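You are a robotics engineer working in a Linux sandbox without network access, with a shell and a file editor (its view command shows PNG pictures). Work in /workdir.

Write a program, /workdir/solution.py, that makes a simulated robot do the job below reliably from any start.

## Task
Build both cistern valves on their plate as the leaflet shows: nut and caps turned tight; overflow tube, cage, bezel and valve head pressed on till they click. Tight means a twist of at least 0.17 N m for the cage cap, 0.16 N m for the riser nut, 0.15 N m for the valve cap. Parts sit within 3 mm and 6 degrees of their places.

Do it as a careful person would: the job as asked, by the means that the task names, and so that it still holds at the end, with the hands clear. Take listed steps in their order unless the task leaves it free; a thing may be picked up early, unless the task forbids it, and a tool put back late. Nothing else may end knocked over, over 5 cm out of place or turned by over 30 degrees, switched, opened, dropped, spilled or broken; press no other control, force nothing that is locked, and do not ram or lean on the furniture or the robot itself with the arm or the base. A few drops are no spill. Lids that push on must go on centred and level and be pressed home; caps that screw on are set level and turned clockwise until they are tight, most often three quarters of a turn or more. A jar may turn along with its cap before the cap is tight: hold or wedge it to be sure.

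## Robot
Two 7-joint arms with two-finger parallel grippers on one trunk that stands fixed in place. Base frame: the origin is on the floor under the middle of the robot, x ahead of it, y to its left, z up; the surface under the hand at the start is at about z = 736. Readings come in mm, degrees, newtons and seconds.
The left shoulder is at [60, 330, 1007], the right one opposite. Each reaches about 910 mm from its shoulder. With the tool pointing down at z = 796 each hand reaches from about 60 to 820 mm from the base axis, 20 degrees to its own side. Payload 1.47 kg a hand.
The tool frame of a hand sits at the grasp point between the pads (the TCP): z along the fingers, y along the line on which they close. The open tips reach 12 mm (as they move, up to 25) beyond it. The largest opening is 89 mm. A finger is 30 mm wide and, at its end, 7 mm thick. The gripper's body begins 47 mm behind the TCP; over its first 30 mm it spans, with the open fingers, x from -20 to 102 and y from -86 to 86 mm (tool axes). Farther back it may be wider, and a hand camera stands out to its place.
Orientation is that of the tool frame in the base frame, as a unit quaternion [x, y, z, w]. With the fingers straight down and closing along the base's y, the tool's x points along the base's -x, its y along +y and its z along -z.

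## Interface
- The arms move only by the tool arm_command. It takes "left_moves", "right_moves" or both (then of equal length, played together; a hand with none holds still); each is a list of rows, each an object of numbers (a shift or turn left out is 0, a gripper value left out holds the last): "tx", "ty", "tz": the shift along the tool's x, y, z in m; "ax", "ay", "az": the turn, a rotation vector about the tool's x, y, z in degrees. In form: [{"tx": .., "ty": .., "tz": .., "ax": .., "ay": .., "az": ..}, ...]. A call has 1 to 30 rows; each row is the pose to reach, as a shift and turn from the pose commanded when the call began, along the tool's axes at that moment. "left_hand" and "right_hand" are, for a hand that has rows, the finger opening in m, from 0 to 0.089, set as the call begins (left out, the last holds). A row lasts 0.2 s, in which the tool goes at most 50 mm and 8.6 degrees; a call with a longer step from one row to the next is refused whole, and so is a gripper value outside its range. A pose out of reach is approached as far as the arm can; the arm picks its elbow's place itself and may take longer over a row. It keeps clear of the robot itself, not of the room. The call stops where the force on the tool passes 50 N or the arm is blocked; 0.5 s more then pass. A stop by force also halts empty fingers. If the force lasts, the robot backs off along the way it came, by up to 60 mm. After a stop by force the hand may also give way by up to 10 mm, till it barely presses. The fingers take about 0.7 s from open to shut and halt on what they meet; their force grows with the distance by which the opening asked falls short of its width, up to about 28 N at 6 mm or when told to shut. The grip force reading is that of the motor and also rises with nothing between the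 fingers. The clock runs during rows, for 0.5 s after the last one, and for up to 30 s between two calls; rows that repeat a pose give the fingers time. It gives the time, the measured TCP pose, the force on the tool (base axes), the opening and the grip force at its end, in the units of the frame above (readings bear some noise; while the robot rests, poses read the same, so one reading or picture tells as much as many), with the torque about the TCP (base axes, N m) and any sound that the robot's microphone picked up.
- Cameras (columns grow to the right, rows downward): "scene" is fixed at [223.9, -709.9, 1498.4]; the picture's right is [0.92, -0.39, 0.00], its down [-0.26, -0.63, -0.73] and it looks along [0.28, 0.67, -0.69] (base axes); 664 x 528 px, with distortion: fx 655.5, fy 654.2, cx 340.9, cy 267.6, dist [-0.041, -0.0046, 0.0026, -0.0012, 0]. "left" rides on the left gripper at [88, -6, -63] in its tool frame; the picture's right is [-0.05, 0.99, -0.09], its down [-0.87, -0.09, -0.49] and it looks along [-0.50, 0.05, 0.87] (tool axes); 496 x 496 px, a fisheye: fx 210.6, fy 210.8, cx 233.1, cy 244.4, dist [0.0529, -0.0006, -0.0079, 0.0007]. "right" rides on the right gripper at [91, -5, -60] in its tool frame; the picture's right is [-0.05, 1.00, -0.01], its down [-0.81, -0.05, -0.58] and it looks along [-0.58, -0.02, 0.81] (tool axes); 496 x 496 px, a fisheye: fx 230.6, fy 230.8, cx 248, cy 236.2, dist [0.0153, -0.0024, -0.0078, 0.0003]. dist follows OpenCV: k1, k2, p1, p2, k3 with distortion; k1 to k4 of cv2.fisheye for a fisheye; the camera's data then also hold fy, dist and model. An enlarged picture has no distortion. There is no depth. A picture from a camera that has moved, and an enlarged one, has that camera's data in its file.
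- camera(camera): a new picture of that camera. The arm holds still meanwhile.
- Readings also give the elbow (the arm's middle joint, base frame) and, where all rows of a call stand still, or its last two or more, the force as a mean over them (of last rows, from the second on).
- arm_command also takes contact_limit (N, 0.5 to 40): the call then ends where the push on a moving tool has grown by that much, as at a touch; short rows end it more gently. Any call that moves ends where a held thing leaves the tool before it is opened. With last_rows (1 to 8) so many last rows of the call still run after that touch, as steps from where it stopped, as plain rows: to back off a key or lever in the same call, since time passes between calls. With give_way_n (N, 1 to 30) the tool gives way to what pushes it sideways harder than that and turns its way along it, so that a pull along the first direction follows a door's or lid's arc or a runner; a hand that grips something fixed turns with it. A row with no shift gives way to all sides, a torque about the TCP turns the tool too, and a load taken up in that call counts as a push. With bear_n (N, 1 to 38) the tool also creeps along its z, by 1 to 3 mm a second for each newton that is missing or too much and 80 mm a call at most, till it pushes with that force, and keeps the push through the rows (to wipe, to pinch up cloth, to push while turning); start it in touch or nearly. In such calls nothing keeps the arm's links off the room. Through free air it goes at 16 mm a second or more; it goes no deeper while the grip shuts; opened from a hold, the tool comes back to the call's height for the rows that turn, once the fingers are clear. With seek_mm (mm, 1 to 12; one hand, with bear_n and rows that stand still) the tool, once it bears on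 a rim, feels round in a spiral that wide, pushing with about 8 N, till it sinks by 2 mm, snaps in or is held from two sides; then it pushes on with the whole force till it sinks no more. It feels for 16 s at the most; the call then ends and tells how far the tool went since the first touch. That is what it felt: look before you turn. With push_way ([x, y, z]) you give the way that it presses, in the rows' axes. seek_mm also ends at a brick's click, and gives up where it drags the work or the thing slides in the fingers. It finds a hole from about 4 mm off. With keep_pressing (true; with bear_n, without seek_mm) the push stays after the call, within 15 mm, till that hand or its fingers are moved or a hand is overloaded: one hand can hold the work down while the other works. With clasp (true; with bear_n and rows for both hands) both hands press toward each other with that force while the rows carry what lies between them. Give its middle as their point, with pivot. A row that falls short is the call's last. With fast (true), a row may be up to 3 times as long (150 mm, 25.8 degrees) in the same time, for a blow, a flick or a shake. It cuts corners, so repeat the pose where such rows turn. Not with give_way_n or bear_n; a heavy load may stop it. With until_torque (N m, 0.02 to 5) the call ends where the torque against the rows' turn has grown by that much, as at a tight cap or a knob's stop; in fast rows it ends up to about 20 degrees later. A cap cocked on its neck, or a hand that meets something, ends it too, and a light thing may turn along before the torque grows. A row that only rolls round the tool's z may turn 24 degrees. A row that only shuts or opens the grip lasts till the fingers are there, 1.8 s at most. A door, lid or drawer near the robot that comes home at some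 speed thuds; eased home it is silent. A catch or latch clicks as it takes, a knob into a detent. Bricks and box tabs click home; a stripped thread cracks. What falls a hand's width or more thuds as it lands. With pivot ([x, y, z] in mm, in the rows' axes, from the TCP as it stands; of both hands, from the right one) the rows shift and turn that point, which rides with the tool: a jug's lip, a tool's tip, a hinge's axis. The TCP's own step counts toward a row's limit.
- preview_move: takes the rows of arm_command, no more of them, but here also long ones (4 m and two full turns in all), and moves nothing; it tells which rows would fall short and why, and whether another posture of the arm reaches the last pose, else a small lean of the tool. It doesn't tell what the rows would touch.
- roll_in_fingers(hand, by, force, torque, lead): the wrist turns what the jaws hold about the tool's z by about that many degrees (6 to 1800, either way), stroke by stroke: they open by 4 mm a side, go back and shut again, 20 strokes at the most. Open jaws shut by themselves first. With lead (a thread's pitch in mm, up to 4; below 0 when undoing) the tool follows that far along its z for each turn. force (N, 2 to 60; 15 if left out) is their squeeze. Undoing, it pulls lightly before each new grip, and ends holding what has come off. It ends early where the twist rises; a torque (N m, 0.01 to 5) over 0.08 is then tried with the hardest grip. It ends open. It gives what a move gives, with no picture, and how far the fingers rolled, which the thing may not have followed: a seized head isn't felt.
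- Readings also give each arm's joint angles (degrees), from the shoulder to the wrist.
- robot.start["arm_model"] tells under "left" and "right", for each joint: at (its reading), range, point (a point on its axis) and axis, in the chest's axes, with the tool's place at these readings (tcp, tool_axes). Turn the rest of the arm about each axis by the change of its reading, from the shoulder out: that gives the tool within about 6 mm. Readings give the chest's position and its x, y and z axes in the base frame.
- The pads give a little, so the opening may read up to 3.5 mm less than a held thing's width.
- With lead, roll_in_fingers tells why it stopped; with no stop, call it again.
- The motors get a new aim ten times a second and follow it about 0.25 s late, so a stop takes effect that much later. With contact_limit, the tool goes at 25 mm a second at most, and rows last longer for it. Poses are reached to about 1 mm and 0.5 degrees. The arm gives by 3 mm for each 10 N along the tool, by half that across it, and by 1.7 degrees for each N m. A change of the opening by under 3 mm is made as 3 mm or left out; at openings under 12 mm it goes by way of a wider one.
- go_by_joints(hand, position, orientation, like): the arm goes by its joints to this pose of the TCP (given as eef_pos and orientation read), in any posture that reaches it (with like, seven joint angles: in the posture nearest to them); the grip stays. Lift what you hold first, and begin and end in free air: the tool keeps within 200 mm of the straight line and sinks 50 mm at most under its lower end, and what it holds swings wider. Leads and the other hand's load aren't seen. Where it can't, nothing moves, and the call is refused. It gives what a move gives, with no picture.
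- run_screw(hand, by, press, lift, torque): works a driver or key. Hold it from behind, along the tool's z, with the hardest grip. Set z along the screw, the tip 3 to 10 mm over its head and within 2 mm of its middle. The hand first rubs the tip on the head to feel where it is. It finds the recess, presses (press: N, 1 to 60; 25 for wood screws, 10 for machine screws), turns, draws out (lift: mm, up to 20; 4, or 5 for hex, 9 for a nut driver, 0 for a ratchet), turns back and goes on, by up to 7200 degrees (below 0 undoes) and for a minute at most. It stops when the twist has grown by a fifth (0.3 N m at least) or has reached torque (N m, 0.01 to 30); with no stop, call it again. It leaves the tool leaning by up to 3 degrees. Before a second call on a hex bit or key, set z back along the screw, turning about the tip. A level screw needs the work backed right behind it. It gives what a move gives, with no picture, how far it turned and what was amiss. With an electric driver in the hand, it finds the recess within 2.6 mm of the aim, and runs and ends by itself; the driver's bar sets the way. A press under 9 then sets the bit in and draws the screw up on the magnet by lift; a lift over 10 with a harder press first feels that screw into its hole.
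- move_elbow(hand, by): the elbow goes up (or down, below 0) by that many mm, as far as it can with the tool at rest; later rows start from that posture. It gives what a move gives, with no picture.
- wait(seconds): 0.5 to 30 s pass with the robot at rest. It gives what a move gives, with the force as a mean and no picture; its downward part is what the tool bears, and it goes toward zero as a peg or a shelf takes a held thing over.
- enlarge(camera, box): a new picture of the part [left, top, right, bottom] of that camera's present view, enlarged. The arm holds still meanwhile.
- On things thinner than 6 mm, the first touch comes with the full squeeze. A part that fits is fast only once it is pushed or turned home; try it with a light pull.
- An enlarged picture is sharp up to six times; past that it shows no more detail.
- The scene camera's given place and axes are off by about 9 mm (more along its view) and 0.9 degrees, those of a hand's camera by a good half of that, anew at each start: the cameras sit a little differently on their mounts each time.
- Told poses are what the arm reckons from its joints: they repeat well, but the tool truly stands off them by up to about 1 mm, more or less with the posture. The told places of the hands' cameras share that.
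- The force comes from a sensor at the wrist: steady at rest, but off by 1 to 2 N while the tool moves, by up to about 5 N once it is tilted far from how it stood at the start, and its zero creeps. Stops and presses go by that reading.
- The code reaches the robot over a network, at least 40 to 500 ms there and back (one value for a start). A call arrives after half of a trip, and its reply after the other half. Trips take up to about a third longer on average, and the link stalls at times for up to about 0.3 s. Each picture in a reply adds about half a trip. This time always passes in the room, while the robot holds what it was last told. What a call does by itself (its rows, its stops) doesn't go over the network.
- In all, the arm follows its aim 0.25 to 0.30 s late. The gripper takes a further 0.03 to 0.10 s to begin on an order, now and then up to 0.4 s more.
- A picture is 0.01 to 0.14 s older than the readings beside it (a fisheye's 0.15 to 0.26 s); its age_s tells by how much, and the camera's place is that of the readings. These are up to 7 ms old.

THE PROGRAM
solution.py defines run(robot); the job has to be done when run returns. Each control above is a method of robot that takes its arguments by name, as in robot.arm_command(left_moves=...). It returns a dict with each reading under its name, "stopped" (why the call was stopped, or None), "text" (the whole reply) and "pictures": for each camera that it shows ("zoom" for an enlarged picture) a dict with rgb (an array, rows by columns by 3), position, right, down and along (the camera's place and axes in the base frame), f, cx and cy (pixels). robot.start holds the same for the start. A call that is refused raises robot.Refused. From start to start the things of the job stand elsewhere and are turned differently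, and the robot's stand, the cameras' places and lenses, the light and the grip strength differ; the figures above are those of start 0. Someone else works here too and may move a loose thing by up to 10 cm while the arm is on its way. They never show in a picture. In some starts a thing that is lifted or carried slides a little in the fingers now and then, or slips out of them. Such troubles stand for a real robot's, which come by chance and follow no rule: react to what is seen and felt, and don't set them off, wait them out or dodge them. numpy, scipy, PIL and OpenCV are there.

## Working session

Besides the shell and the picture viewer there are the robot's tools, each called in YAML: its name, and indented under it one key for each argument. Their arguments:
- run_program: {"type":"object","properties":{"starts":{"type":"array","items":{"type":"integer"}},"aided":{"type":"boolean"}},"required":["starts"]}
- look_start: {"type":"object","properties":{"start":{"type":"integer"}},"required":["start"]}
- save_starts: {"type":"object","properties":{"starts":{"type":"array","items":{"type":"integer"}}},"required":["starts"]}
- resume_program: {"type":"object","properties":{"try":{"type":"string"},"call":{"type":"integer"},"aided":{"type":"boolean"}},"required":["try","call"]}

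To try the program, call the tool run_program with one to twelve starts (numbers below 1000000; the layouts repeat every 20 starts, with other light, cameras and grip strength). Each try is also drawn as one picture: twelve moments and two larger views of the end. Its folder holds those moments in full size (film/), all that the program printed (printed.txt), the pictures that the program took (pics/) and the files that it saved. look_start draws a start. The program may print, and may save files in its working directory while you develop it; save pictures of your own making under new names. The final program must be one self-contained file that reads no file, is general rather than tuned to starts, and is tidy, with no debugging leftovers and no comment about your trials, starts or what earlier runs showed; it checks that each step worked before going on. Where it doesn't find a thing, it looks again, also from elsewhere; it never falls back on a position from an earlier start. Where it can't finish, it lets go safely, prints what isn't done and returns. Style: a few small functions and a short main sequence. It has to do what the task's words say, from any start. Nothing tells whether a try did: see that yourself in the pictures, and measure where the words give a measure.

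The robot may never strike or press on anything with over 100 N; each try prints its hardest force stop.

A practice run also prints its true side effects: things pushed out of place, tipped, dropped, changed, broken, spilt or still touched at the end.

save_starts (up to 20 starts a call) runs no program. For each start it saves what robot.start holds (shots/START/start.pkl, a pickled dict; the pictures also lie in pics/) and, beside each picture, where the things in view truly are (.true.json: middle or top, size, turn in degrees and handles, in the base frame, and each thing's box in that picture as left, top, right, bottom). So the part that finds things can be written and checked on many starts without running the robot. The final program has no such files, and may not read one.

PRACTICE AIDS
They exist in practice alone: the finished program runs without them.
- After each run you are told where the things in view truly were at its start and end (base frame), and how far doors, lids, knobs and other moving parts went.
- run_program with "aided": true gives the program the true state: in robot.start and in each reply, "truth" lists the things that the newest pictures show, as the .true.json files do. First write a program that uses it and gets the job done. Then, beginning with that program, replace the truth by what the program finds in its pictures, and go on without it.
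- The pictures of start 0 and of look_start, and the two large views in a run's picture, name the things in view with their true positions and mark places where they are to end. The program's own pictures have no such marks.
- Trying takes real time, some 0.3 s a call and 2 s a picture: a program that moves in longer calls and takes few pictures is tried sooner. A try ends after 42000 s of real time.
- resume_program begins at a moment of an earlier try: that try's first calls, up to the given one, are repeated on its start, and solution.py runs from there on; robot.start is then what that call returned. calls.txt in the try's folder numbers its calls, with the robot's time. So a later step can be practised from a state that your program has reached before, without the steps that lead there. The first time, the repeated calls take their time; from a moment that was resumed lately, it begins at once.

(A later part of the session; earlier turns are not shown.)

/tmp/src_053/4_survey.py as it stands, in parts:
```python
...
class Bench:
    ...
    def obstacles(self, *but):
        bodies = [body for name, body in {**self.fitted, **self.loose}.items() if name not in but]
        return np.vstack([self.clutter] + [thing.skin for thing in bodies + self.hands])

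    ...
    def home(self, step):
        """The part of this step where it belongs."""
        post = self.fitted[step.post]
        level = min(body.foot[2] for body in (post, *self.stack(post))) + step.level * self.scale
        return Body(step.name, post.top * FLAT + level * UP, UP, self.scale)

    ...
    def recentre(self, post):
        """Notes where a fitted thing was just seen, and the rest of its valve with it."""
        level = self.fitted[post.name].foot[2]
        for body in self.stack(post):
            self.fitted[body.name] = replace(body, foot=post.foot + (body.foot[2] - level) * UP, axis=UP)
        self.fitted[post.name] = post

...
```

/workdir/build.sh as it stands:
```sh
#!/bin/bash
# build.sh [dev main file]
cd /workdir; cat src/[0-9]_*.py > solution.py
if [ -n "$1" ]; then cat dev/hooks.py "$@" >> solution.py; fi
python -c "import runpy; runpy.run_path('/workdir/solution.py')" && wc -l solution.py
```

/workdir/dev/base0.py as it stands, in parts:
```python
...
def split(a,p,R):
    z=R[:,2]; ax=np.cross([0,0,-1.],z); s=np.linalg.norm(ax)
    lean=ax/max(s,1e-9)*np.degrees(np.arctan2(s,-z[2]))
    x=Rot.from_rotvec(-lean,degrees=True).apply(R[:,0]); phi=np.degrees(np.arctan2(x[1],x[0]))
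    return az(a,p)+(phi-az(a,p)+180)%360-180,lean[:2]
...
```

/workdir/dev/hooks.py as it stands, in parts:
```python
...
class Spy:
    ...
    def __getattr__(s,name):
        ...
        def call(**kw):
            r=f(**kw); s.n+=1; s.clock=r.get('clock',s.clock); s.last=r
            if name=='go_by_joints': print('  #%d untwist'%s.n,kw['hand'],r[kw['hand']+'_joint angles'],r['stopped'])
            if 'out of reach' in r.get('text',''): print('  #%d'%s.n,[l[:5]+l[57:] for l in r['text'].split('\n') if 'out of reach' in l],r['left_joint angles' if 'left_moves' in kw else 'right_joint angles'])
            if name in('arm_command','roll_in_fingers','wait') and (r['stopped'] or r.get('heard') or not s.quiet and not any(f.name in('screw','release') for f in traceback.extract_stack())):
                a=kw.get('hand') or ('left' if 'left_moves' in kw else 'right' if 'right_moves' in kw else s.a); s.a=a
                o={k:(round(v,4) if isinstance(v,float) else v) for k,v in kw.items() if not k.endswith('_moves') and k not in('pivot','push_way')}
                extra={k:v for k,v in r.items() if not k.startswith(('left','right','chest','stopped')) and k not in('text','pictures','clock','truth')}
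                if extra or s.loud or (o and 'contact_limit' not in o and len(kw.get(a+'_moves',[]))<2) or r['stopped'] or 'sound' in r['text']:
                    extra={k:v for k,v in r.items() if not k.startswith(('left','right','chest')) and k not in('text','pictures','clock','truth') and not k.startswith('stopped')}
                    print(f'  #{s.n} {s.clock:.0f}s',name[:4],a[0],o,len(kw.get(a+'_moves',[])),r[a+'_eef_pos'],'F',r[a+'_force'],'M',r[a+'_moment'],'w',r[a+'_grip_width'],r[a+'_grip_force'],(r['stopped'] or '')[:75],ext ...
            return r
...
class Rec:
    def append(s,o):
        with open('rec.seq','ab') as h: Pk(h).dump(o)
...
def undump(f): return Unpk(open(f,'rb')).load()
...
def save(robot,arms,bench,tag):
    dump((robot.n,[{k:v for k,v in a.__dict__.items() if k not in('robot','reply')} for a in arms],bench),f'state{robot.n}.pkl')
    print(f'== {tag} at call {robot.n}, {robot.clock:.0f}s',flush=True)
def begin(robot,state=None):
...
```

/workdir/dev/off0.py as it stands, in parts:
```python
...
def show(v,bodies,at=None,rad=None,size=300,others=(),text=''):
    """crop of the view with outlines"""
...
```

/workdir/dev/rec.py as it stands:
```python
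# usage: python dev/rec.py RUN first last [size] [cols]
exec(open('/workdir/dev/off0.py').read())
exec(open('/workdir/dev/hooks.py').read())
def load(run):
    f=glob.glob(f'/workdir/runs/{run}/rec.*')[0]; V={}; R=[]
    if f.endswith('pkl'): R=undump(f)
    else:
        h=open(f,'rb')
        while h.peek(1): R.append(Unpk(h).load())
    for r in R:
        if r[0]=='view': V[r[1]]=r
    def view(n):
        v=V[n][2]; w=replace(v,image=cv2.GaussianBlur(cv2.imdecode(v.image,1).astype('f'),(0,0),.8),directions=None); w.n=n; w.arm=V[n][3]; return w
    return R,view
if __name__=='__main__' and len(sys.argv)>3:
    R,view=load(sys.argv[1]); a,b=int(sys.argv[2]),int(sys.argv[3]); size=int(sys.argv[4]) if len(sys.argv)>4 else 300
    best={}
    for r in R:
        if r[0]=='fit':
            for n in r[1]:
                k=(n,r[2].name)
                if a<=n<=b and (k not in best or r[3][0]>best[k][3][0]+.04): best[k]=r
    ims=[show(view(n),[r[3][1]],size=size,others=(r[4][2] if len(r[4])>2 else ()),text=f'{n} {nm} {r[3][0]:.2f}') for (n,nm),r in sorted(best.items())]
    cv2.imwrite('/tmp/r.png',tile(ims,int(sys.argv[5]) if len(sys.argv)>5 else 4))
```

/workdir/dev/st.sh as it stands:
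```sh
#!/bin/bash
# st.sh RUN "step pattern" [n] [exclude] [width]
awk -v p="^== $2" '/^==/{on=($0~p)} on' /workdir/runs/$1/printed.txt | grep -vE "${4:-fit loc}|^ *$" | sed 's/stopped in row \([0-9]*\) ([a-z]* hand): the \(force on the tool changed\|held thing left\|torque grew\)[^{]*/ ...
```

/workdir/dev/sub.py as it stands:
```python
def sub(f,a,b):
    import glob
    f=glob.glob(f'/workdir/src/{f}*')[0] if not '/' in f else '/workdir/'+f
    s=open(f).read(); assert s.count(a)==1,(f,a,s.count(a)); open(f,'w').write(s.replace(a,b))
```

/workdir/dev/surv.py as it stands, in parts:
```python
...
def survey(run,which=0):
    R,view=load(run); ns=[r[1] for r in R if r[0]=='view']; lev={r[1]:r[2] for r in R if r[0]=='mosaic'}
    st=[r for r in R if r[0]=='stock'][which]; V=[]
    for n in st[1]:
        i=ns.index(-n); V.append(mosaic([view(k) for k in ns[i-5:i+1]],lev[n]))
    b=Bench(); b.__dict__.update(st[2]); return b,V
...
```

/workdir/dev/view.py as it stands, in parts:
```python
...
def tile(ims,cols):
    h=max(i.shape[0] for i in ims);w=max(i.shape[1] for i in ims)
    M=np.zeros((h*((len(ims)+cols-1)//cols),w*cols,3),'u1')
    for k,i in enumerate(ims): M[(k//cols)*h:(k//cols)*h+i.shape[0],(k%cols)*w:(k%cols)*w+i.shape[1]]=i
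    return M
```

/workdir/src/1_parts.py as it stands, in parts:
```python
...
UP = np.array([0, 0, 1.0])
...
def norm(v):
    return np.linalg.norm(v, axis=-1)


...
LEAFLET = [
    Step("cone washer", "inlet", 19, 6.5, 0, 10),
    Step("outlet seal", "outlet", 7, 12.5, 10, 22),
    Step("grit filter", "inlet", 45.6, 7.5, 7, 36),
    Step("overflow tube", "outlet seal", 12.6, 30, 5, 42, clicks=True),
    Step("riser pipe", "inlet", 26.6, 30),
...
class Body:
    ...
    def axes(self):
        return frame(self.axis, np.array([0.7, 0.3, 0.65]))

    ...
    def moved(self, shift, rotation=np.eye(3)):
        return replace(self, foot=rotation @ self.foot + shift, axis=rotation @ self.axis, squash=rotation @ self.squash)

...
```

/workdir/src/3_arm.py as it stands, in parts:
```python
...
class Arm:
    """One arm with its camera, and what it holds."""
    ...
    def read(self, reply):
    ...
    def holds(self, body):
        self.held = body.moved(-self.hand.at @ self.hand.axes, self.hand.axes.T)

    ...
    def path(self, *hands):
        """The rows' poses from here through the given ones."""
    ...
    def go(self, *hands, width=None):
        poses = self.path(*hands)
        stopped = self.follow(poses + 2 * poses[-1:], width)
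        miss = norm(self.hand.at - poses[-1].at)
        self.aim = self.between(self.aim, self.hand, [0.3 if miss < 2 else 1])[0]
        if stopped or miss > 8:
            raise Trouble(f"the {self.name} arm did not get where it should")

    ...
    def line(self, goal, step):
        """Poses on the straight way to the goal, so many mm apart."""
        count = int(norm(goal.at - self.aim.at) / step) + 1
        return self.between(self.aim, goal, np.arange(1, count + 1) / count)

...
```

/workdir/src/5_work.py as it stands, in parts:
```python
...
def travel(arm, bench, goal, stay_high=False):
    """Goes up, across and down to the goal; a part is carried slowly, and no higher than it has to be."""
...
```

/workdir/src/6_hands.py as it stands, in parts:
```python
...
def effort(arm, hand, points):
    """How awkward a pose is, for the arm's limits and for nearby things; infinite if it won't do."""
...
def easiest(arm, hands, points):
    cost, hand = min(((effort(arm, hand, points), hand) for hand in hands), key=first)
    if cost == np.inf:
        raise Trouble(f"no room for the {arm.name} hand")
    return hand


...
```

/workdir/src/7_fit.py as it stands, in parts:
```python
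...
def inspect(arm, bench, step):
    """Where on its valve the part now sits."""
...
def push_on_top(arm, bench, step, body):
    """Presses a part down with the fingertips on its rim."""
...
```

View /tmp/r.png

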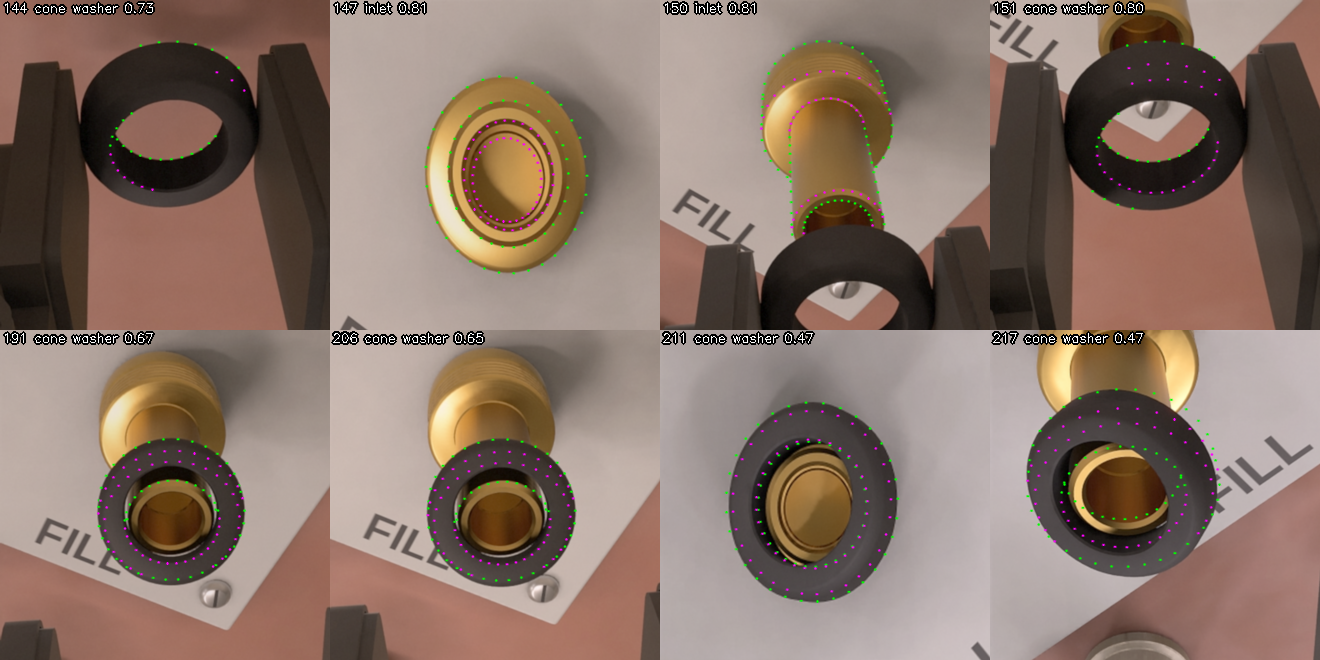

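```bash
cd /workdir && cat > dev/stat.py <<'E'
import sys,glob,re,collections,numpy as np
np.set_printoptions(precision=2,suppress=True,linewidth=200)
key=sys.argv[1]; D=collections.defaultdict(list)
for p in sys.argv[2:]:
  for f in glob.glob(f'/workdir/runs/{p}*/printed.txt'):
    for l in open(f,errors='ignore'):
        m=re.match(r'.*'+key+r' ([a-z ]+) (left|right) ([\d.-]+)(?: col \S+)? \[([^]]*)\]',l)
        if m: D[m[1]].append([float(m[3]),*map(float,m[4].split())])
for k,v in D.items():
    v=np.array(v); g=v[v[:,0]>.35]
    print('%-16s n%3d med'%(k,len(v)),np.median(g,0),'mad',1.5*np.median(abs(g-np.median(g,0)),0),'big z',g[abs(g[:,3])>1.2][:,3].round(1),'low',v[v[:,0]<.42][:,0])
E
python dev/stat.py LOAD 050 054
```

```text
cone washer      n 31 med [ 0.78  0.05 -0.16 -0.21] mad [0.02 0.26 0.21 0.22] big z [-1.4] low [0.32 0.32 0.07 0.07 0.24 0.24]
outlet seal      n 40 med [ 0.76 -0.1  -0.08 -0.14] mad [0.03 0.26 0.23 0.21] big z [] low [0.2 0.2]
grit filter      n 22 med [ 0.71  0.04 -0.28 -0.04] mad [0.03 0.28 0.19 0.15] big z [] low []
overflow tube    n 36 med [0.64 0.03 0.11 0.04] mad [0.03 0.65 0.24 0.42] big z [-1.7 -3.4  1.2  1.5  1.7  1.2] low []
riser pipe       n 22 med [0.81 0.03 0.06 0.23] mad [0.02 0.32 0.27 0.31] big z [] low []
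half flush float n 22 med [ 0.85 -0.07 -0.25 -0.01] mad [0.02 0.27 0.19 0.34] big z [1.2] low []
riser nut        n 28 med [0.83 0.03 0.09 0.03] mad [0.03 0.17 0.27 0.3 ] big z [] low [0.09 0.07 0.07]
float spacer     n 20 med [ 0.86  0.   -0.19 -0.1 ] mad [0.02 0.23 0.29 0.39] big z [] low []
float stop       n 20 med [ 0.86  0.   -0.23 -0.18] mad [0.02 0.17 0.29 0.23] big z [] low []
full flush float n 20 med [ 0.85 -0.01 -0.2  -0.06] mad [0.02 0.35 0.27 0.2 ] big z [] low []
fill float       n 20 med [ 0.86  0.07 -0.08  0.04] mad [0.02 0.32 0.26 0.28] big z [] low []
valve cage       n 49 med [ 0.59  0.17 -0.03  0.12] mad [0.05 0.53 0.39 0.22] big z [] low [0.1  0.32 0.32 0.26 0.26 0.28 0.28 0.2  0.21 0.26 0.27 0.1  0.08]
valve head       n 15 med [0.72 0.   0.06 0.07] mad [0.05 0.15 0.22 0.24] big z [] low [0.07 0.07]
cage cap         n 14 med [ 0.83 -0.01 -0.12 -0.14] mad [0.02 0.42 0.26 0.27] big z [] low [0.05]
diaphragm        n 10 med [ 0.64  0.02 -0.05 -0.05] mad [0.02 0.4  0.25 0.32] big z [] low []
button bezel     n 10 med [ 0.72 -0.01 -0.17 -0.15] mad [0.01 0.37 0.35 0.17] big z [] low []
valve cap        n 10 med [ 0.76 -0.02  0.08  0.09] mad [0.02 0.3  0.39 0.2 ] big z [] low []
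ring button      n 10 med [ 0.83 -0.12  0.1   0.22] mad [0.02 0.49 0.18 0.16] big z [] low []
centre button    n 18 med [ 0.72  0.01 -0.02 -0.15] mad [0.06 0.15 0.18 0.3 ] big z [-1.9 -2.4] low [0.01]
```

```bash
cd /workdir && python - <<'E'
import sys,re; sys.path.insert(0,'dev')
from sub import sub
sub('6_','''def easiest(arm, hands, points):
    cost, hand = min(((effort(arm, hand, points), hand) for hand in hands), key=first)''','''def easiest(arm, hands, points, across=np.zeros(3)):
    """The least awkward of the poses, if it can be with the fingers closing across the given line."""
    cost, hand = min(((effort(arm, hand, points) + 8 * abs(hand.axes[:, 1] @ across), hand) for hand in hands), key=first)''')
sub('7_','''    """Presses a part down with the fingertips on its rim."""''','''    """Presses a part down with the fingertips on its rim, crosswise to how they were, which levels a cocked one."""''')
sub('7_','''    hand = easiest(arm, hands, points)
    low =''','''    hand = easiest(arm, hands, points, arm.hand.axes[:, 1])
    low =''')
E
cat > dev/m_x.py <<'E'
STATE='/workdir/runs/054_start6/state125.pkl'
def run(robot):
    try:
        robot,arms,bench=begin(robot,STATE); robot.n=187
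        step=LEAFLET[0]; arm=arms[1]; arm.aim=arm.hand; del bench.loose[step.name]
        bench.recentre(replace(bench.fitted['inlet'],foot=np.array([549.67,5.52,749.9])))
        arm.go(arm.hand.moved(50*UP))
        push_on_top(arm,bench,step,bench.home(step).moved(40*UP))
        inspect(arm,bench,step)
    except Exception:
        print(robot.last['text']); traceback.print_exc(file=sys.stdout)
    finally: print(' '*4000)
E
./build.sh dev/m_x.py
dev/st.sh 054_start7 "valve cage" 30 "fit |^stock|close|#" 150 | tail -n +10
```

```text
1642 solution.py
 held [70.89 0.29 62.03] [-47.03 -0.14] [([0.5 0.2 7.7] 102)]
 spot [438.74 -568.05 832.69] [53.33 14.1 -42.86]
 grip right [436.31 -557.98 839.31] [0. 0. 1.21] w 54.1 14
 measure valve cage right 0.65 col 0.9 [0.55 0.21 -0.19]
 LOAD valve cage right 0.63 [0.87 -0.3 -0.05]
 held [-1.27 0.87 100.39] [0.26 -0.32] [([0.1 -0.4 7.8] 0)]
 measure seat right 0.50 col 0.1 [-0.24 0.45 -0.91]
 LOAD valve cage right 0.32 [-0.12 -0.42 0.17]
 held [-1.27 0.87 100.39] [0.26 -0.32] [([2.4 1.5 8.3] 7)]
At the valve cage: the valve cage has slipped.
 LOAD valve cage right 0.32 [-0.08 -0.34 0.22]
 held [-1.27 0.87 100.39] [0.26 -0.32] [([2.4 1.5 8.3] 7)]
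 spot [436.85 -558.14 839.47] [0.14 -0.39 0.85]
 grip right [436.08 -558.33 839.31] [0. 0. 1.26] w 54.1 14
 measure valve cage right 0.21 col 1.2 [-0.74 -10.83 0.16]
At the valve cage: the valve cage is not where it was.
 grip right [420.65 -550.25 839.25] [0. -0. 1.41] w 54.1 14
 measure valve cage right 0.65 col 1.0 [0.1 0.03 -0.47]
 LOAD valve cage right 0.62 [0.29 0.24 0.08]
 held [0.45 0.29 100.9] [-0.05 -0.05] [([-0.1 -0.5 8.2] 0)]
 measure seat right 0.54 col 0.3 [-0.38 0.21 -0.38]
```

resume_program:
  try: "054_start6"
  call: 187
  aided: true

```text
start 6: the program ran to its end; ended at 296 s after 25 calls; force stops 0; side effects: none; picture: runs/056_start6/film.png
truly, at the start (base frame, mm): outlet seal middle [649.0, 81.0, 752.0], turned 80.0 degrees; half flush float middle [339.0, 466.0, 756.0], turned -56.0 degrees; float spacer middle [433.0, -242.0, 752.0], turned 44.0 degrees; full flush float middle [468.0, 250.0, 752.0], turned -99.0 degrees; ring button middle [498.0, 327.0, 755.0], turned 92.0 degrees; centre button middle [375.0, 168.0, 757.0], turned 9.0 degrees; cone washer middle [517.0, -160.0, 747.0], turned -20.0 degrees; grit filter middle [355.0, -12.0, 754.0], turned -117.0 degrees; riser pipe middle [458.0, 80.0, 791.0], turned 164.0 degrees; float stop middle [646.0, -15.0, 750.0], turned -160.0 degrees; fill float middle [502.0, -306.0, 765.0], turned -179.0 degrees; diaphragm middle [566.0, 468.0, 751.0], turned 113.0 degrees; overflow tube middle [357.0, 254.0, 761.0], turned -160.0 degrees; valve cage middle [842.0, 349.0, 779.0], turned -24.0 degrees; cage cap middle [356.0, 360.0, 756.0], turned -159.0 degrees; button bezel middle [675.0, 174.0, 758.0], turned 44.0 degrees
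truly, at the end (base frame, mm): outlet seal middle [649.0, 81.0, 752.0], turned 80.0 degrees; half flush float middle [339.0, 466.0, 756.0], turned -56.0 degrees; float spacer middle [433.0, -242.0, 752.0], turned 44.0 degrees; full flush float middle [468.0, 250.0, 752.0], turned -99.0 degrees; ring button middle [498.0, 327.0, 755.0], turned 92.0 degrees; centre button middle [375.0, 168.0, 757.0], turned 9.0 degrees; cone washer middle [550.0, 6.0, 812.0], turned 8.0 degrees; grit filter middle [355.0, -12.0, 754.0], turned -117.0 degrees; riser pipe middle [458.0, 80.0, 791.0], turned 164.0 degrees; float stop middle [646.0, -15.0, 750.0], turned -160.0 degrees; fill float middle [502.0, -306.0, 765.0], turned -179.0 degrees; diaphragm middle [566.0, 468.0, 751.0], turned 113.0 degrees; overflow tube middle [357.0, 254.0, 761.0], turned -160.0 degrees; valve cage middle [842.0, 349.0, 779.0], turned -24.0 degrees; cage cap middle [356.0, 360.0, 756.0], turned -159.0 degrees; button bezel middle [675.0, 174.0, 758.0], turned 44.0 degrees
```

```bash
cd /workdir && grep -E 'lower|press|after|TRUE' runs/056*/printed.txt | sed 's/  */ /g' | cut -c1-300 | head; grep -n "fit loc.*valve cage" runs/054_start7/printed.txt | head -8 | cut -c1-60
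```

```text
 lower #197 [-44. 0. -40.] 1.9<0.3> 1.4<0.1> 0.6<0.1> -0.6<0.2> -0.6<0.2>0(1) -1.0<0.2>3(1) end [-0.17 0.05]
 press #208 [ 14. 799.37] 841.8:5(2) 840.9:7(4) 840.6:9(5) 840.5:12(6) 835.5:8(6) 835.0:10(6) 834.8:13(5) 834.7:14(5) 834.6:17(6) 834.4:19(7) 835.1:3(1) drift [-2.9 -0.6]
 after 0.48 col 0.3 [ 0.24 0.08 34.11] right cone washer
 TRUE cone washer [550.0, 6.0, 812.0] yaw 8.0 tilt 14 levels [49.44 66.2 ]
441:  fit loc [1270, 1267] 0.55 valve cage [728.33 262.38 79
442:  fit loc [1270, 1267] 0.37 valve cage [727.35 264.78 78
443:  fit loc [1270, 1267] 0.46 valve cage [728.73 261.85 79
444:  fit loc [1270, 1267] 0.31 valve cage [728.34 263.21 78
445:  fit loc [1270, 1267] 0.27 valve cage [729.95 259.16 80
451:  fit loc [1276] 0.50 valve cage [729.38 262.17 820.43] 
457:  fit loc [1290, 1287] 0.61 valve cage [340.91  58.99 78
458:  fit loc [1290, 1287] 0.51 valve cage [341.09  59.12 78
```

```bash
cd /workdir && dev/st.sh 054_start7 "valve cage" 300 "^stock|close" 150 | grep -E "seat|held|#" | tail -n +4 | head -22 | cut -c1-110; cat > /tmp/t.py <<'E'
exec(open('/workdir/dev/rec.py').read())
R,view=load('054_start7')
k=0
for r in R:
    if r[0]=='locate' and r[2].name=='seat' and r[1][0]>1290 and k<2:
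        k+=1
        for n in r[1][::-1]:
            v=view(n); print(n,v.riders[0].at,v.riders[1].foot,[ (t['centre'],t['tilt']) for x in R if x[0]=='view' and x[1]==n for t in x[4] if t['name']=='valve cage'])
n,ds,b=undump('/workdir/runs/054_start7/state1262.pkl')
for k in('overflow tube','riser pipe'): print(b.fitted[k].top)
E
python /tmp/t.py
```

```text
 #1293 1834s arm_ r {'right_hand': 0.0} 1 [342.2 -35.4 770.0] F [-1.2 1.1 1.1] M [-0.23 -0.13 -0.15] w 54.1 28
 held [70.89 0.29 62.03] [-47.03 -0.14] [([0.5 0.2 7.7] 102)]
 #1299 1849s arm_ r {'contact_limit': 3} 17 [438.9 -568.1 824.2] F [-2.1 1.3 1.7] M [-0.27 -0.2 -0.23] w 54.1 
 #1304 untwist right [-30.5 -4.7 -1.6 98.4 -0.1 86.5 0.1] None
 #1316 1879s arm_ r {'right_hand': 0.0} 1 [436.4 -559.3 831.2] F [-0.2 -0.1 -0.9] M [0.02 -0.02 -0.01] w 54.1 
 held [-1.27 0.87 100.39] [0.26 -0.32] [([0.1 -0.4 7.8] 0)]
 fit loc [1325 1322] 0.50 seat [510.52 -20.91 751.15] ax[0. 0.] s1.083 [0.27 0.43 -0.91]
 fit [1325] 0.51 seat [510.52 -20.91 751.15] ax[0. 0.] s1.083
 near 0.51 fit [1325] 0.51 seat [510.52 -20.91 751.15] ax[0. 0.] s1.083
 measure seat right 0.50 col 0.1 [-0.24 0.45 -0.91]
 held [-1.27 0.87 100.39] [0.26 -0.32] [([2.4 1.5 8.3] 7)]
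 held [-1.27 0.87 100.39] [0.26 -0.32] [([2.4 1.5 8.3] 7)]
 #1331 1908s arm_ r {'contact_limit': 3} 16 [436.4 -558.1 835.0] F [-0.1 -0.1 -0.6] M [0.01 -0.02 -0.01] w 54.
 #1364 1952s arm_ r {'right_hand': 0.0} 1 [420.6 -550.2 831.5] F [-0.1 -0.1 -0.5] M [0.03 -0.03 -0.02] w 54.1 
 held [0.45 0.29 100.9] [-0.05 -0.05] [([-0.1 -0.5 8.2] 0)]
 fit loc [1373 1370] 0.55 seat [510.52 -20.48 750.77] ax[0. -0.] s1.083 [0. 0.43 -0.38]
 fit [1373] 0.49 seat [510.52 -20.48 750.77] ax[0. -0.] s1.083
 near 0.49 fit [1373] 0.49 seat [510.52 -20.48 750.77] ax[0. -0.] s1.083
 measure seat right 0.54 col 0.3 [-0.38 0.21 -0.38]
 held [0.45 0.29 100.9] [-0.05 -0.05] [([1.9 0.7 12.4] 9)]
 held [0.45 0.29 100.9] [-0.05 -0.05] [([1.9 0.7 12.4] 9)]
 #1379 1981s arm_ r {'contact_limit': 3} 16 [436.1 -557.5 839.4] F [0.0 -0.2 -0.6] M [0.01 -0.05 0.0] w 53.6 2
1322 [432.5  -69.2  998.03] [431.97 -70.34 897.64] [([429.0, -71.0, 953.0], 7)]
1325 [510.7  -20.8  998.23] [510.7  -21.59 897.84] [([508.0, -23.0, 953.0], 7)]
1370 [433.6  -69.8  998.53] [434.19 -70.03 897.63] [([433.0, -71.0, 949.0], 9)]
1373 [510.4  -21.2  997.83] [510.99 -21.43 896.93] [([509.0, -22.0, 948.0], 9)]
[510.13 -21.28 878.2 ]
[ 497.01 -156.13  876.89]
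```

```bash
cd /workdir && cat > /tmp/t.py <<'E'
exec(open('/workdir/dev/rec.py').read())
R,view=load('054_start7')
n,ds,b=undump('/workdir/runs/054_start7/state1262.pkl')
a=Arm.__new__(Arm); a.__dict__.update(ds[1]); a.reply={'right_joint angles':[0,0,0,90,0,80,1]}
v=view(1318); a.hand=a.aim=v.riders[0]; a.holds(v.riders[1]); del b.loose['valve cage']
def fo(poses,*x,**k):
    tree=cKDTree(b.obstacles())
    print([(*p.at.round().astype(int).tolist(),int(tree.query(a.held.moved(p.at,p.axes).skin)[0].min())) for p in poses]); a.hand=a.aim=poses[-1]
a.follow=fo
travel(a,b,view(1322).riders[0],True)
E
python /tmp/t.py; sed -n 1316,1326p runs/054_start7/calls.txt; dev/st.sh 054_start7 "valve cage" 300 "^stock|close" 150 | grep -E "held" | tail -n 9 | cut -c1-110; grep -h "held" runs/05[04]*/printed.txt | grep -E ", ([3-9]|[1-4][0-9])\)\]" | cut -c1-80 | sed 's/  */ /g'
```

```text
[(437, -559, 887, 94), (437, -539, 887, 85), (437, -519, 887, 78), (436, -500, 887, 73), (436, -480, 887, 72), (436, -461, 887, 73), (436, -441, 887, 77), (436, -422, 887, 83), (435, -402, 887, 89), (435, -382, 887, 72), (435, -363, 887, 57), (435, -343, 887, 44), (435, -324, 887, 36), (435, -304, 887, 34), (434, -285, 887, 34), (434, -265, 887, 34), (434, -245, 909, 42), (434, -226, 934, 27), (434, -206, 959, 22), (434, -187, 977, 19), (433, -167, 983, 16), (433, -148, 983, 15), (433, -128, 983, 21), (433, -108, 973, 29), (433, -89, 998, 48), (432, -69, 998, 45)]
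[(432, -69, 998, 45), (432, -69, 998, 45), (432, -69, 998, 45)]
1316 1878.8 s arm_command
1317 1880.2 s arm_command
1318 1880.5 s enlarge
1319 1886.7 s arm_command
1320 1888.3 s arm_command
1321 1889.7 s arm_command
1322 1889.9 s enlarge
1323 1892.1 s arm_command
1324 1893.5 s arm_command
1325 1893.7 s enlarge
1326 1894.4 s enlarge
 held [0.92 -0.06 100.35] [-0.25 0.09] [([0.3 -0.2 8.6] 0)]
 held [0.92 -0.06 100.35] [-0.25 0.09] [([3.2 1.5 12.0] 13)]
 held [0.92 -0.06 100.35] [-0.25 0.09] [([3.2 1.5 12.0] 13)]
 held [-0.47 0.54 100.56] [0.02 -0.26] [([-0.7 -0.8 8.3] 0)]
 held [-0.47 0.54 100.56] [0.02 -0.26] [([0.3 3.4 15.1] 15)]
 held [-0.47 0.54 100.56] [0.02 -0.26] [([0.3 3.4 15.1] 15)]
 held [-0.32 -0.64 101.04] [-0.04 0.54] [([0.1 -0.8 7.9] 0)]
 held [-0.32 -0.64 101.04] [-0.04 0.54] [([2.2 1.3 7.8] 9)]
 held [-0.32 -0.64 101.04] [-0.04 0.54] [([2.2 1.3 7.8] 9)]
 held [14.24 0.17 37.65] [-46.33 0.37] [([-1.1, -1.4, -3.7], 3)] q [-6.0, 38
 held [14.19 0.08 37.79] [-46.21 0.41] [([-1.8, -2.2, -4.3], 3)] q [-8.9, 42
 held [14.14 0.01 37.76] [-46.15 0.41] [([-1.3, -2.1, -3.7], 3)] q [-8.9, 42
 held [14.28 -0.05 37.83] [-46.16 0.37] [([-1.4, -2.5, -4.3], 3)] q [-8.8, 42
 held [14.39 -0.12 38.05] [-46.08 0.39] [([-2.0, -2.0, -4.1], 3)] q [-8.8, 42
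 held [14.25 -0.14 37.92] [-46.04 0.39] [([-1.3, -2.0, -4.3], 3)] q [-8.8, 42
 held [-0.01 0. 26. ] [ 0.11 -0. ] [([-0.4, -1.3, 25.0], 23)] q [31.1, 28.
 held [-0.01 0. 26. ] [ 0.11 -0. ] [([-0.4, -1.3, 25.0], 23)] q [31.1, 28.
 held [ -1.27 0.87 100.39] [ 0.26 -0.32] [([2.4, 1.5, 8.3], 7)] q [6.5, 15.7,
 held [ -1.27 0.87 100.39] [ 0.26 -0.32] [([2.4, 1.5, 8.3], 7)] q [6.5, 15.7,
 held [ 0.45 0.29 100.9 ] [-0.05 -0.05] [([1.9, 0.7, 12.4], 9)] q [11.7, 15.
 held [ 0.45 0.29 100.9 ] [-0.05 -0.05] [([1.9, 0.7, 12.4], 9)] q [11.7, 15.
 held [ 0.92 -0.06 100.35] [-0.25 0.09] [([3.2, 1.5, 12.0], 13)] q [14.3, 15
 held [ 0.92 -0.06 100.35] [-0.25 0.09] [([3.2, 1.5, 12.0], 13)] q [14.3, 15
 held [ -0.47 0.54 100.56] [ 0.02 -0.26] [([0.3, 3.4, 15.1], 15)] q [15.9, 14
 held [ -0.47 0.54 100.56] [ 0.02 -0.26] [([0.3, 3.4, 15.1], 15)] q [15.9, 14
 held [ -0.32 -0.64 101.04] [-0.04 0.54] [([2.2, 1.3, 7.8], 9)] q [19.2, 14.6
 held [ -0.32 -0.64 101.04] [-0.04 0.54] [([2.2, 1.3, 7.8], 9)] q [19.2, 14.6
```

```bash
cd /workdir && ls runs/054_start7/film | tr '\n' ' '; python -c "
from PIL import Image
im=Image.open('runs/054_start7/film.png'); im.crop((0,400,1280,1000)).save('/tmp/r.png')"; dev/st.sh 054_start5 "valve cage" 100 "^stock|close|fit|lower|press|near" 130 | grep -E "held|LEFT|left|At the|spot" | cut -c1-125 | head -24
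```

```text
00_0s.png 01_50s.png 02_102s.png 03_211s.png 04_328s.png 05_501s.png 06_729s.png 07_897s.png 08_1105s.png 09_1432s.png 10_1763s.png 11_2150s.png  grip left [609.26 290.39 778.41] [-47.13 -4.38 -79.79] w 53.7 14
 measure valve cage left 0.59 col 0.4 [1.32 0.1 -0.14]
 #982 1216s arm_ l {'left_hand': 0.0} 1 [607.6 290.3 782.2] F [-0.3 0.0 0.3] M [-0.01 -0.02 0.03] w 53.4 27.4 
 LOAD valve cage left 0.48 [0.73 -0.33 0.26]
 held [70.76 0.71 62.04] [-46.98 -0.06] [([-0.4 -0.3 -3.1] 102)]
 spot [446.23 163.79 832.69] [-6.24 54.73 29.86]
 grip left [436. 161.54 838.89] [0. 0. 4.13] w 53.7 14
 measure valve cage left 0.73 col 0.9 [-0.26 -0.72 0.02]
 #998 1244s arm_ l {'left_hand': 0.0} 1 [435.7 162.3 842.7] F [-0.1 -0.5 0.0] M [0.05 0.0 0.01] w 53.4 27.2 
 LOAD valve cage left 0.62 [-0.01 -0.36 0.34]
 held [-0.41 -0.01 99.6] [0.1 0.34] [([-0.1 -0.4 -3.2] 0)]
 #1001 1247s arm_ l {} 7 [443.3 67.5 999.0] F [-0.1 -0.9 0.1] M [0.11 0.0 0.01] w 0.0 6.5 row7 held thing left 
At the valve cage: the left arm was stopped on its way.
 LOAD valve cage left 0.10 [0.3 -0.04 0.07]
 held [-0.41 -0.01 99.6] [0.1 0.34] [([29.8 -153.9 179.9] 103)]
 grip left [409.96 243.77 781.25] [-2.36 20. -64.52] w 53.7 14
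 measure valve cage left 0.63 col 0.4 [0.29 0.39 0.08]
 #1031 1286s arm_ l {'left_hand': 0.0} 1 [410.4 243.6 785.0] F [-0.3 -0.6 0.1] M [0.07 0.0 -0.02] w 53.4 27.3 
 LOAD valve cage left 0.59 [0.88 -0.02 0.]
 held [84.13 0.82 -10.04] [-55.36 -0.16] [([-0.6 -0.3 -3.0] 102)]
 spot [485.95 154.78 780.91] [-19.03 -6.99 47.6]
 grip left [480.69 145.56 780.47] [24.16 -41.08 53.75] w 53.7 14
 measure valve cage left 0.59 col 0.4 [0.43 -0.33 -2.87]
 #1047 1312s arm_ l {'left_hand': 0.0} 1 [480.3 145.7 781.4] F [-0.5 -0.6 0.2] M [0.07 -0.06 0.08] w 53.4 27.0 
```

View /tmp/r.png

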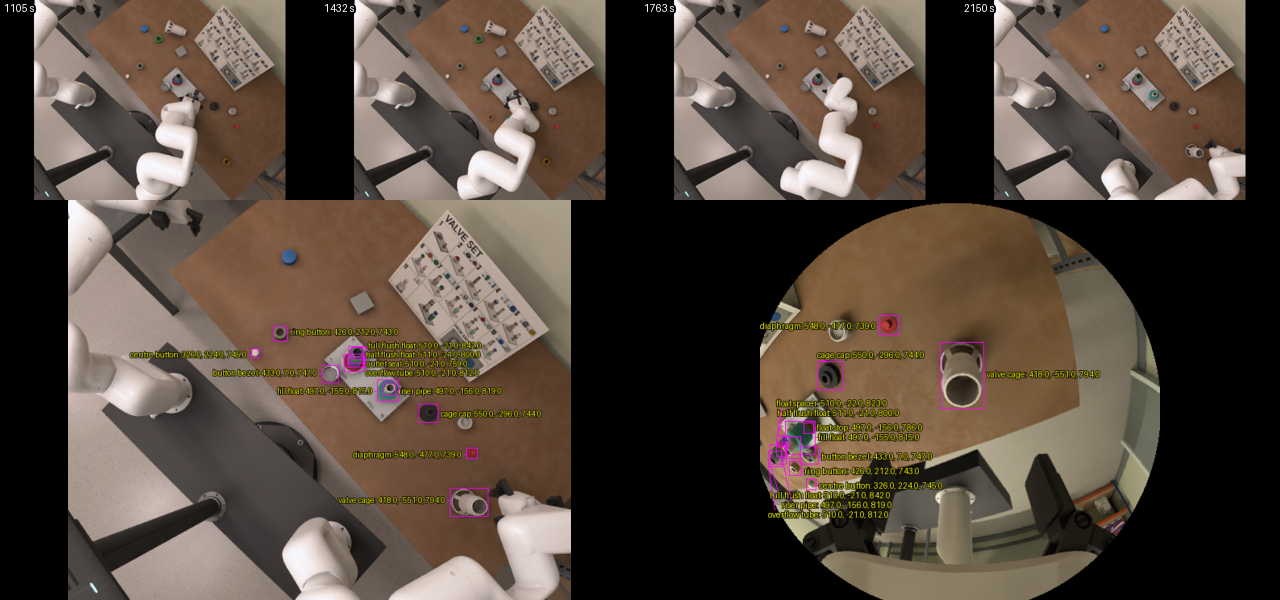

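```bash
cd /workdir && cat > /tmp/t.py <<'E'
exec(open('/workdir/dev/rec.py').read())
R,view=load('054_start7')
ns=[1318,1322,1326,1374]
cv2.imwrite('/tmp/r.png',tile([show(view(n),[],size=330,text=str(n)) for n in ns],4))
for x in R:
    if x[0]=='view' and x[1] in (1315,1318,1322,1366,1370):
        print(x[1],[(t['name'][-4:],t['centre'],t['yaw'],t['tilt']) for t in x[4] if t['name'] in('valve cage','fill float','riser pipe','full flush float')])
E
python /tmp/t.py
```

```text
1318 [('loat', [511.0, -22.0, 842.0], -120.0, 0), ('pipe', [497.0, -156.0, 819.0], 14.0, 0), ('loat', [497.0, -155.0, 815.0], 141.0, 0), ('cage', [436.0, -558.0, 824.0], -75.0, 0)]
1322 [('loat', [511.0, -22.0, 842.0], -120.0, 0), ('pipe', [497.0, -155.0, 819.0], 7.0, 0), ('loat', [497.0, -155.0, 815.0], 141.0, 0), ('cage', [429.0, -71.0, 953.0], -16.0, 7)]
1366 [('loat', [511.0, -22.0, 842.0], -120.0, 0), ('pipe', [497.0, -155.0, 819.0], 7.0, 0), ('loat', [497.0, -155.0, 815.0], 141.0, 0), ('cage', [421.0, -550.0, 824.0], -70.0, 0)]
1370 [('loat', [511.0, -22.0, 842.0], -120.0, 0), ('pipe', [497.0, -156.0, 819.0], 7.0, 0), ('loat', [497.0, -155.0, 815.0], 141.0, 0), ('cage', [433.0, -71.0, 949.0], -20.0, 9)]
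```

View /tmp/r.png

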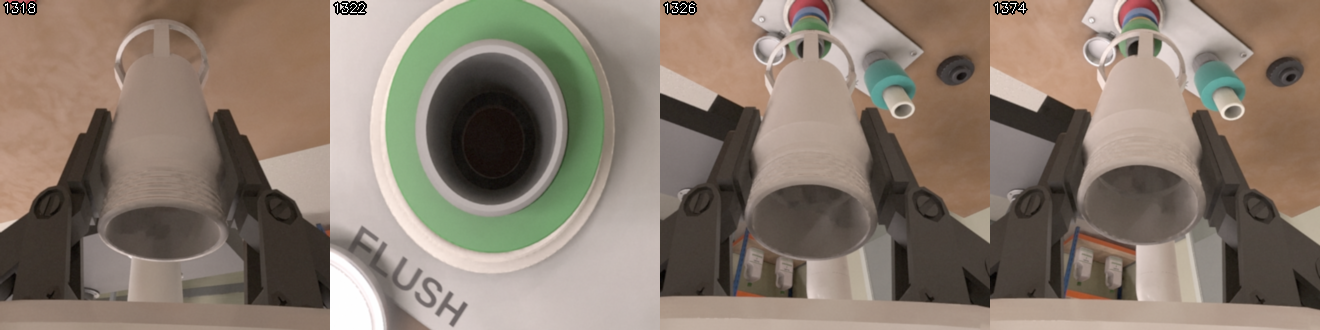

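```bash
cd /workdir && dev/st.sh 054_start11 "riser nut" 22 "^stock|close|fit|near|TOUCH|press" 260 | tail -n +5; echo; dev/st.sh 054_start11 "valve cage" 8 "^stock|close|fit|near" 250; dev/st.sh 054_start10 "riser pipe" 18 "^stock|close|fit|near|held|LOAD" 200 | grep -B3 "At the"; cat > /tmp/t.py <<'E'
src=open('/workdir/dev/surv.py').read().split("if __name__=='__main__':\n  for")[0]; exec(src)
ims=[]
for run in('054_start11','054_start6'):
    b,V=survey(run); c=b.loose['valve cage']; v=min(V,key=lambda v:norm(v.eye-c.middle))
    ims.append(show(v,[c],c.middle,200,400))
    im=np.full((400,400,3),255,'u1')
    for p in b.obstacles():
        u=(200-(p-c.middle)[1::-1]).astype(int); cv2.circle(im,tuple(map(int,u)),1,(int(255-min(255,p[2]-b.level)),0,int(min(255,p[2]-b.level))),-1)
    ims.append(im)
cv2.imwrite('/tmp/r.png',cv2.resize(tile(ims,4),None,fx=.85,fy=.85))
E
python /tmp/t.py
```

```text
 #676 987s arm_ r {'right_hand': 0.0} 1 [596.0 114.5 772.8] F [-0.2 0.5 0.3] M [-0.07 -0.02 0.01] w 39.6 28.0 
 LOAD riser nut right 0.84 [-0.14 0.06 -0.24]
 held [0.75 -0.14 39.33] [0.14 -0.09] []
 measure riser pipe right 0.80 col 0.6 [0.21 -0.18 -1.04]
 LOAD riser nut right 0.80 [0.03 0.23 0.13]
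 held [0.98 -0.1 39.21] [0.12 -0.14] []
 #703 1025s arm_ r {'contact_limit': 3} 21 [621.6 -155.2 816.4] F [-0.4 1.2 1.4] M [-0.14 -0.03 0.01] w 39.6 26.8 row21 force on the tool changed 
 lower #703 [23.5 108.07 88.08 13.] 110.3<0.3> 109.2<1.2> 108.5<0.9> 107.4<0.5> 106.5<0.9> 106.4<0.6>-1(0) 105.4<0.8> 104.3<0.3>0(1) 90.5<0.9> 89.3<1.0>0(1) 88.6<0.8>0(1) 87.5<0.6> 86.6<0.2> 86.6<0.2> 85.4<0.8> 84.5<0.4> 23.4<0.4>2(1) end [0.1 -0.48]
 #709 1033s arm_ r {'contact_limit': 2} 6 [623.2 -155.1 816.5] F [-0.7 0.1 1.0] M [-0.04 -0.02 0.01] w 39.6 26.7 row5 force on the tool changed 
 #715 1040s arm_ r {'contact_limit': 2} 6 [620.6 -155.5 816.9] F [1.0 1.3 0.4] M [-0.11 -0.05 0.01] w 39.6 26.9 row5 force on the tool changed 
 #718 1044s arm_ r {} 2 [620.3 -155.1 816.5] F [1.0 1.2 0.1] M [-0.09 -0.12 0.01] w 39.6 27.1 stopped in row 2 (right hand): the force on the tool passed its limit at 56 {'stops so far': '1 the hardest at 56 N'}
 #719 1045s arm_ r {} 2 [622.7 -154.3 818.2] F [-0.1 0.3 -0.2] M [-0.06 0.0 0.0] w 39.6 27.3 {'stops so far': '1 the hardest at 56 N'}
 #720 1047s arm_ r {'contact_limit': 2} 6 [622.3 -154.7 816.4] F [-1.0 -0.1 1.1] M [-0.03 -0.02 0.02] w 39.6 27.0 row5 force on the tool changed {'stops so far': '1 the hardest at 56 N'}
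 #721 1048s arm_ r {} 1 [622.5 -154.6 816.4] F [-2.0 -0.5 3.6] M [0.0 -0.06 0.02] w 39.6 27.1 {'stops so far': '1 the hardest at 56 N'}
 #722 1049s arm_ r {} 1 [622.5 -154.7 816.4] F [-4.1 -1.4 6.8] M [0.01 -0.03 0.01] w 39.6 27.0 {'stops so far': '1 the hardest at 56 N'}
 #723 1050s arm_ r {} 1 [622.4 -154.6 816.4] F [-3.0 -1.9 9.5] M [-0.01 0.0 0.02] w 39.6 27.6 {'stops so far': '1 the hardest at 56 N'}
 #724 1052s arm_ r {} 3 [622.2 -154.6 816.4] F [-0.1 -0.4 0.8] M [0.05 -0.01 0.01] w 39.6 27.3 {'stops so far': '1 the hardest at 56 N'}
 #725 1053s arm_ r {} 2 [621.7 -155.8 818.6] F [-0.6 0.5 -0.1] M [-0.06 -0.09 0.0] w 39.6 27.7 {'stops so far': '1 the hardest at 56 N'}

== valve cage at call 1228 1800s
 grip left [880.42 169.57 783.06] [-29.65 -36.14 -86.69] w 51.0 7
 #1229 1805s arm_ r {'right_hand': 0.088} 13 [421.2 -549.3 993.1] F [0.1 0.3 -0.4] M [-0.04 0.03 0.01] w 87.6 0.1 {'stops so far': '1 the hardest at 56 N'}
 #1230 1807s arm_ r {} 3 [444.0 -565.8 1112.8] F [-0.1 0.3 0.4] M [-0.05 0.0 -0.01] w 87.6 0.0 {'stops so far': '1 the hardest at 56 N'}
 #1231 untwist right [-33.2 -5.0 1.9 98.4 0.2 86.5 -0.2] None
 #1232 1813s arm_ r {} 6 [420.2 -549.5 993.9] F [0.0 -0.1 -0.2] M [0.01 0.01 0.0] w 87.6 0.1 {'stops so far': '1 the hardest at 56 N'}
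 #1233 1815s arm_ r {} 3 [420.2 -549.5 994.0] F [-0.2 -0.1 -0.2] M [0.03 -0.02 0.0] w 87.6 0.1 {'stops so far': '1 the hardest at 56 N'}
 #1234 1820s arm_ l {'left_hand': 0.058} 20 [896.1 233.4 990.8] F [-0.2 -0.2 0.1] M [0.01 -0.01 0.04] w 58.0 0.1 {'stops so far': '1 the hardest at 56 N'}
== riser pipe at call 436 774s
 grip right [243.8 -280.28 823.97] [-0. 0. 4.86] w 24.1 14
 #437 ["right: row 10 (row 10: the arm would meet the robot's body; short by 26.0 mm and 1.0 degrees)"] [32.5 -87.0 -13.0 174.9 -13.1 92.0 10.6]
At the riser pipe: the right arm did not get where it should.
```

View /tmp/r.png

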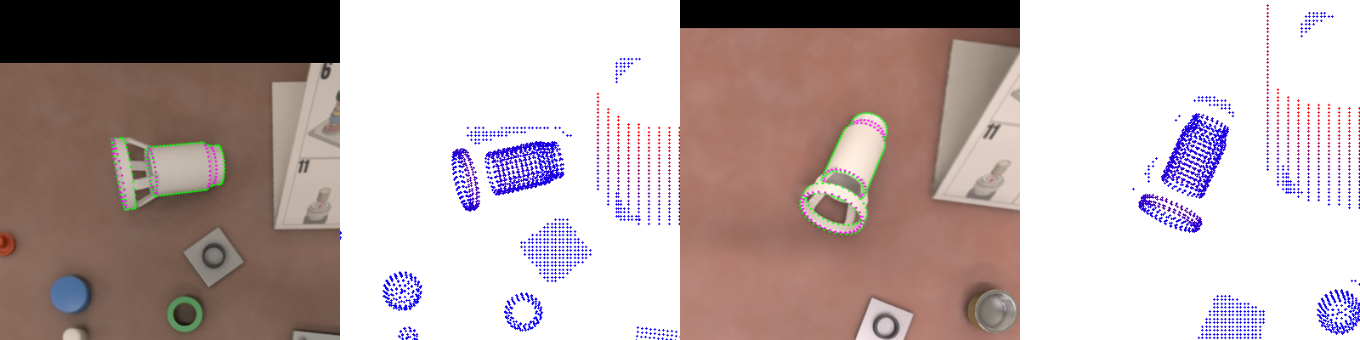

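```bash
cd /workdir && sed -i "s/k not in('text','pictures','clock','truth')/k not in('text','pictures','clock','truth','stops so far')/g" dev/hooks.py && dev/st.sh 054_start11 "valve cage" 30 "^stock|close|fit|near" 300 | sed "s/{'stops.*//" | tail -n +9 | head -12 | cut -c1-220
```

```text
 #1235 1821s arm_ l {} 4 [896.1 233.6 990.9] F [-0.4 -0.4 0.3] M [0.03 -0.02 0.07] w 58.0 0.1 
 #1237 1824s arm_ l {'left_hand': 0.058} 3 [847.2 196.9 990.9] F [-0.6 -0.6 0.2] M [0.05 -0.05 0.1] w 58.0 0.1 
 #1238 1826s arm_ l {} 6 [847.0 197.7 818.3] F [-0.5 -0.3 0.2] M [0.02 -0.04 0.07] w 58.0 0.1 
 measure valve cage left 0.63 col 0.4 [-0.68 -0. 1.16]
 #1240 1830s arm_ l {} 4 [877.4 177.5 797.2] F [-2.5 1.7 9.6] M [0.26 0.1 0.12] w 58.0 0.1 
At the valve cage: the left arm did not get where it should.
 #1241 1836s arm_ l {'left_hand': 0.088} 21 [623.6 137.1 1069.7] F [-0.8 -0.3 0.1] M [0.02 -0.11 0.03] w 88.1 0.0 
 #1242 1837s arm_ l {} 3 [623.4 136.7 1069.8] F [-0.7 -0.3 0.1] M [0.03 -0.1 0.03] w 88.1 0.1 
 #1249 1843s arm_ l {'left_hand': 0.088} 8 [623.8 434.5 1075.7] F [-0.6 -0.9 0.0] M [0.08 -0.1 0.05] w 88.1 0.1 
 #1250 1844s arm_ l {} 3 [623.7 434.8 1075.8] F [-0.6 -0.3 0.2] M [0.01 -0.08 0.02] w 88.1 0.0 
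At the valve cage: no way to take the valve cage.
 #1257 1855s arm_ l {'left_hand': 0.088} 8 [623.9 136.2 1077.0] F [-0.4 0.0 0.3] M [-0.02 -0.06 0.01] w 88.1 0.1 
```

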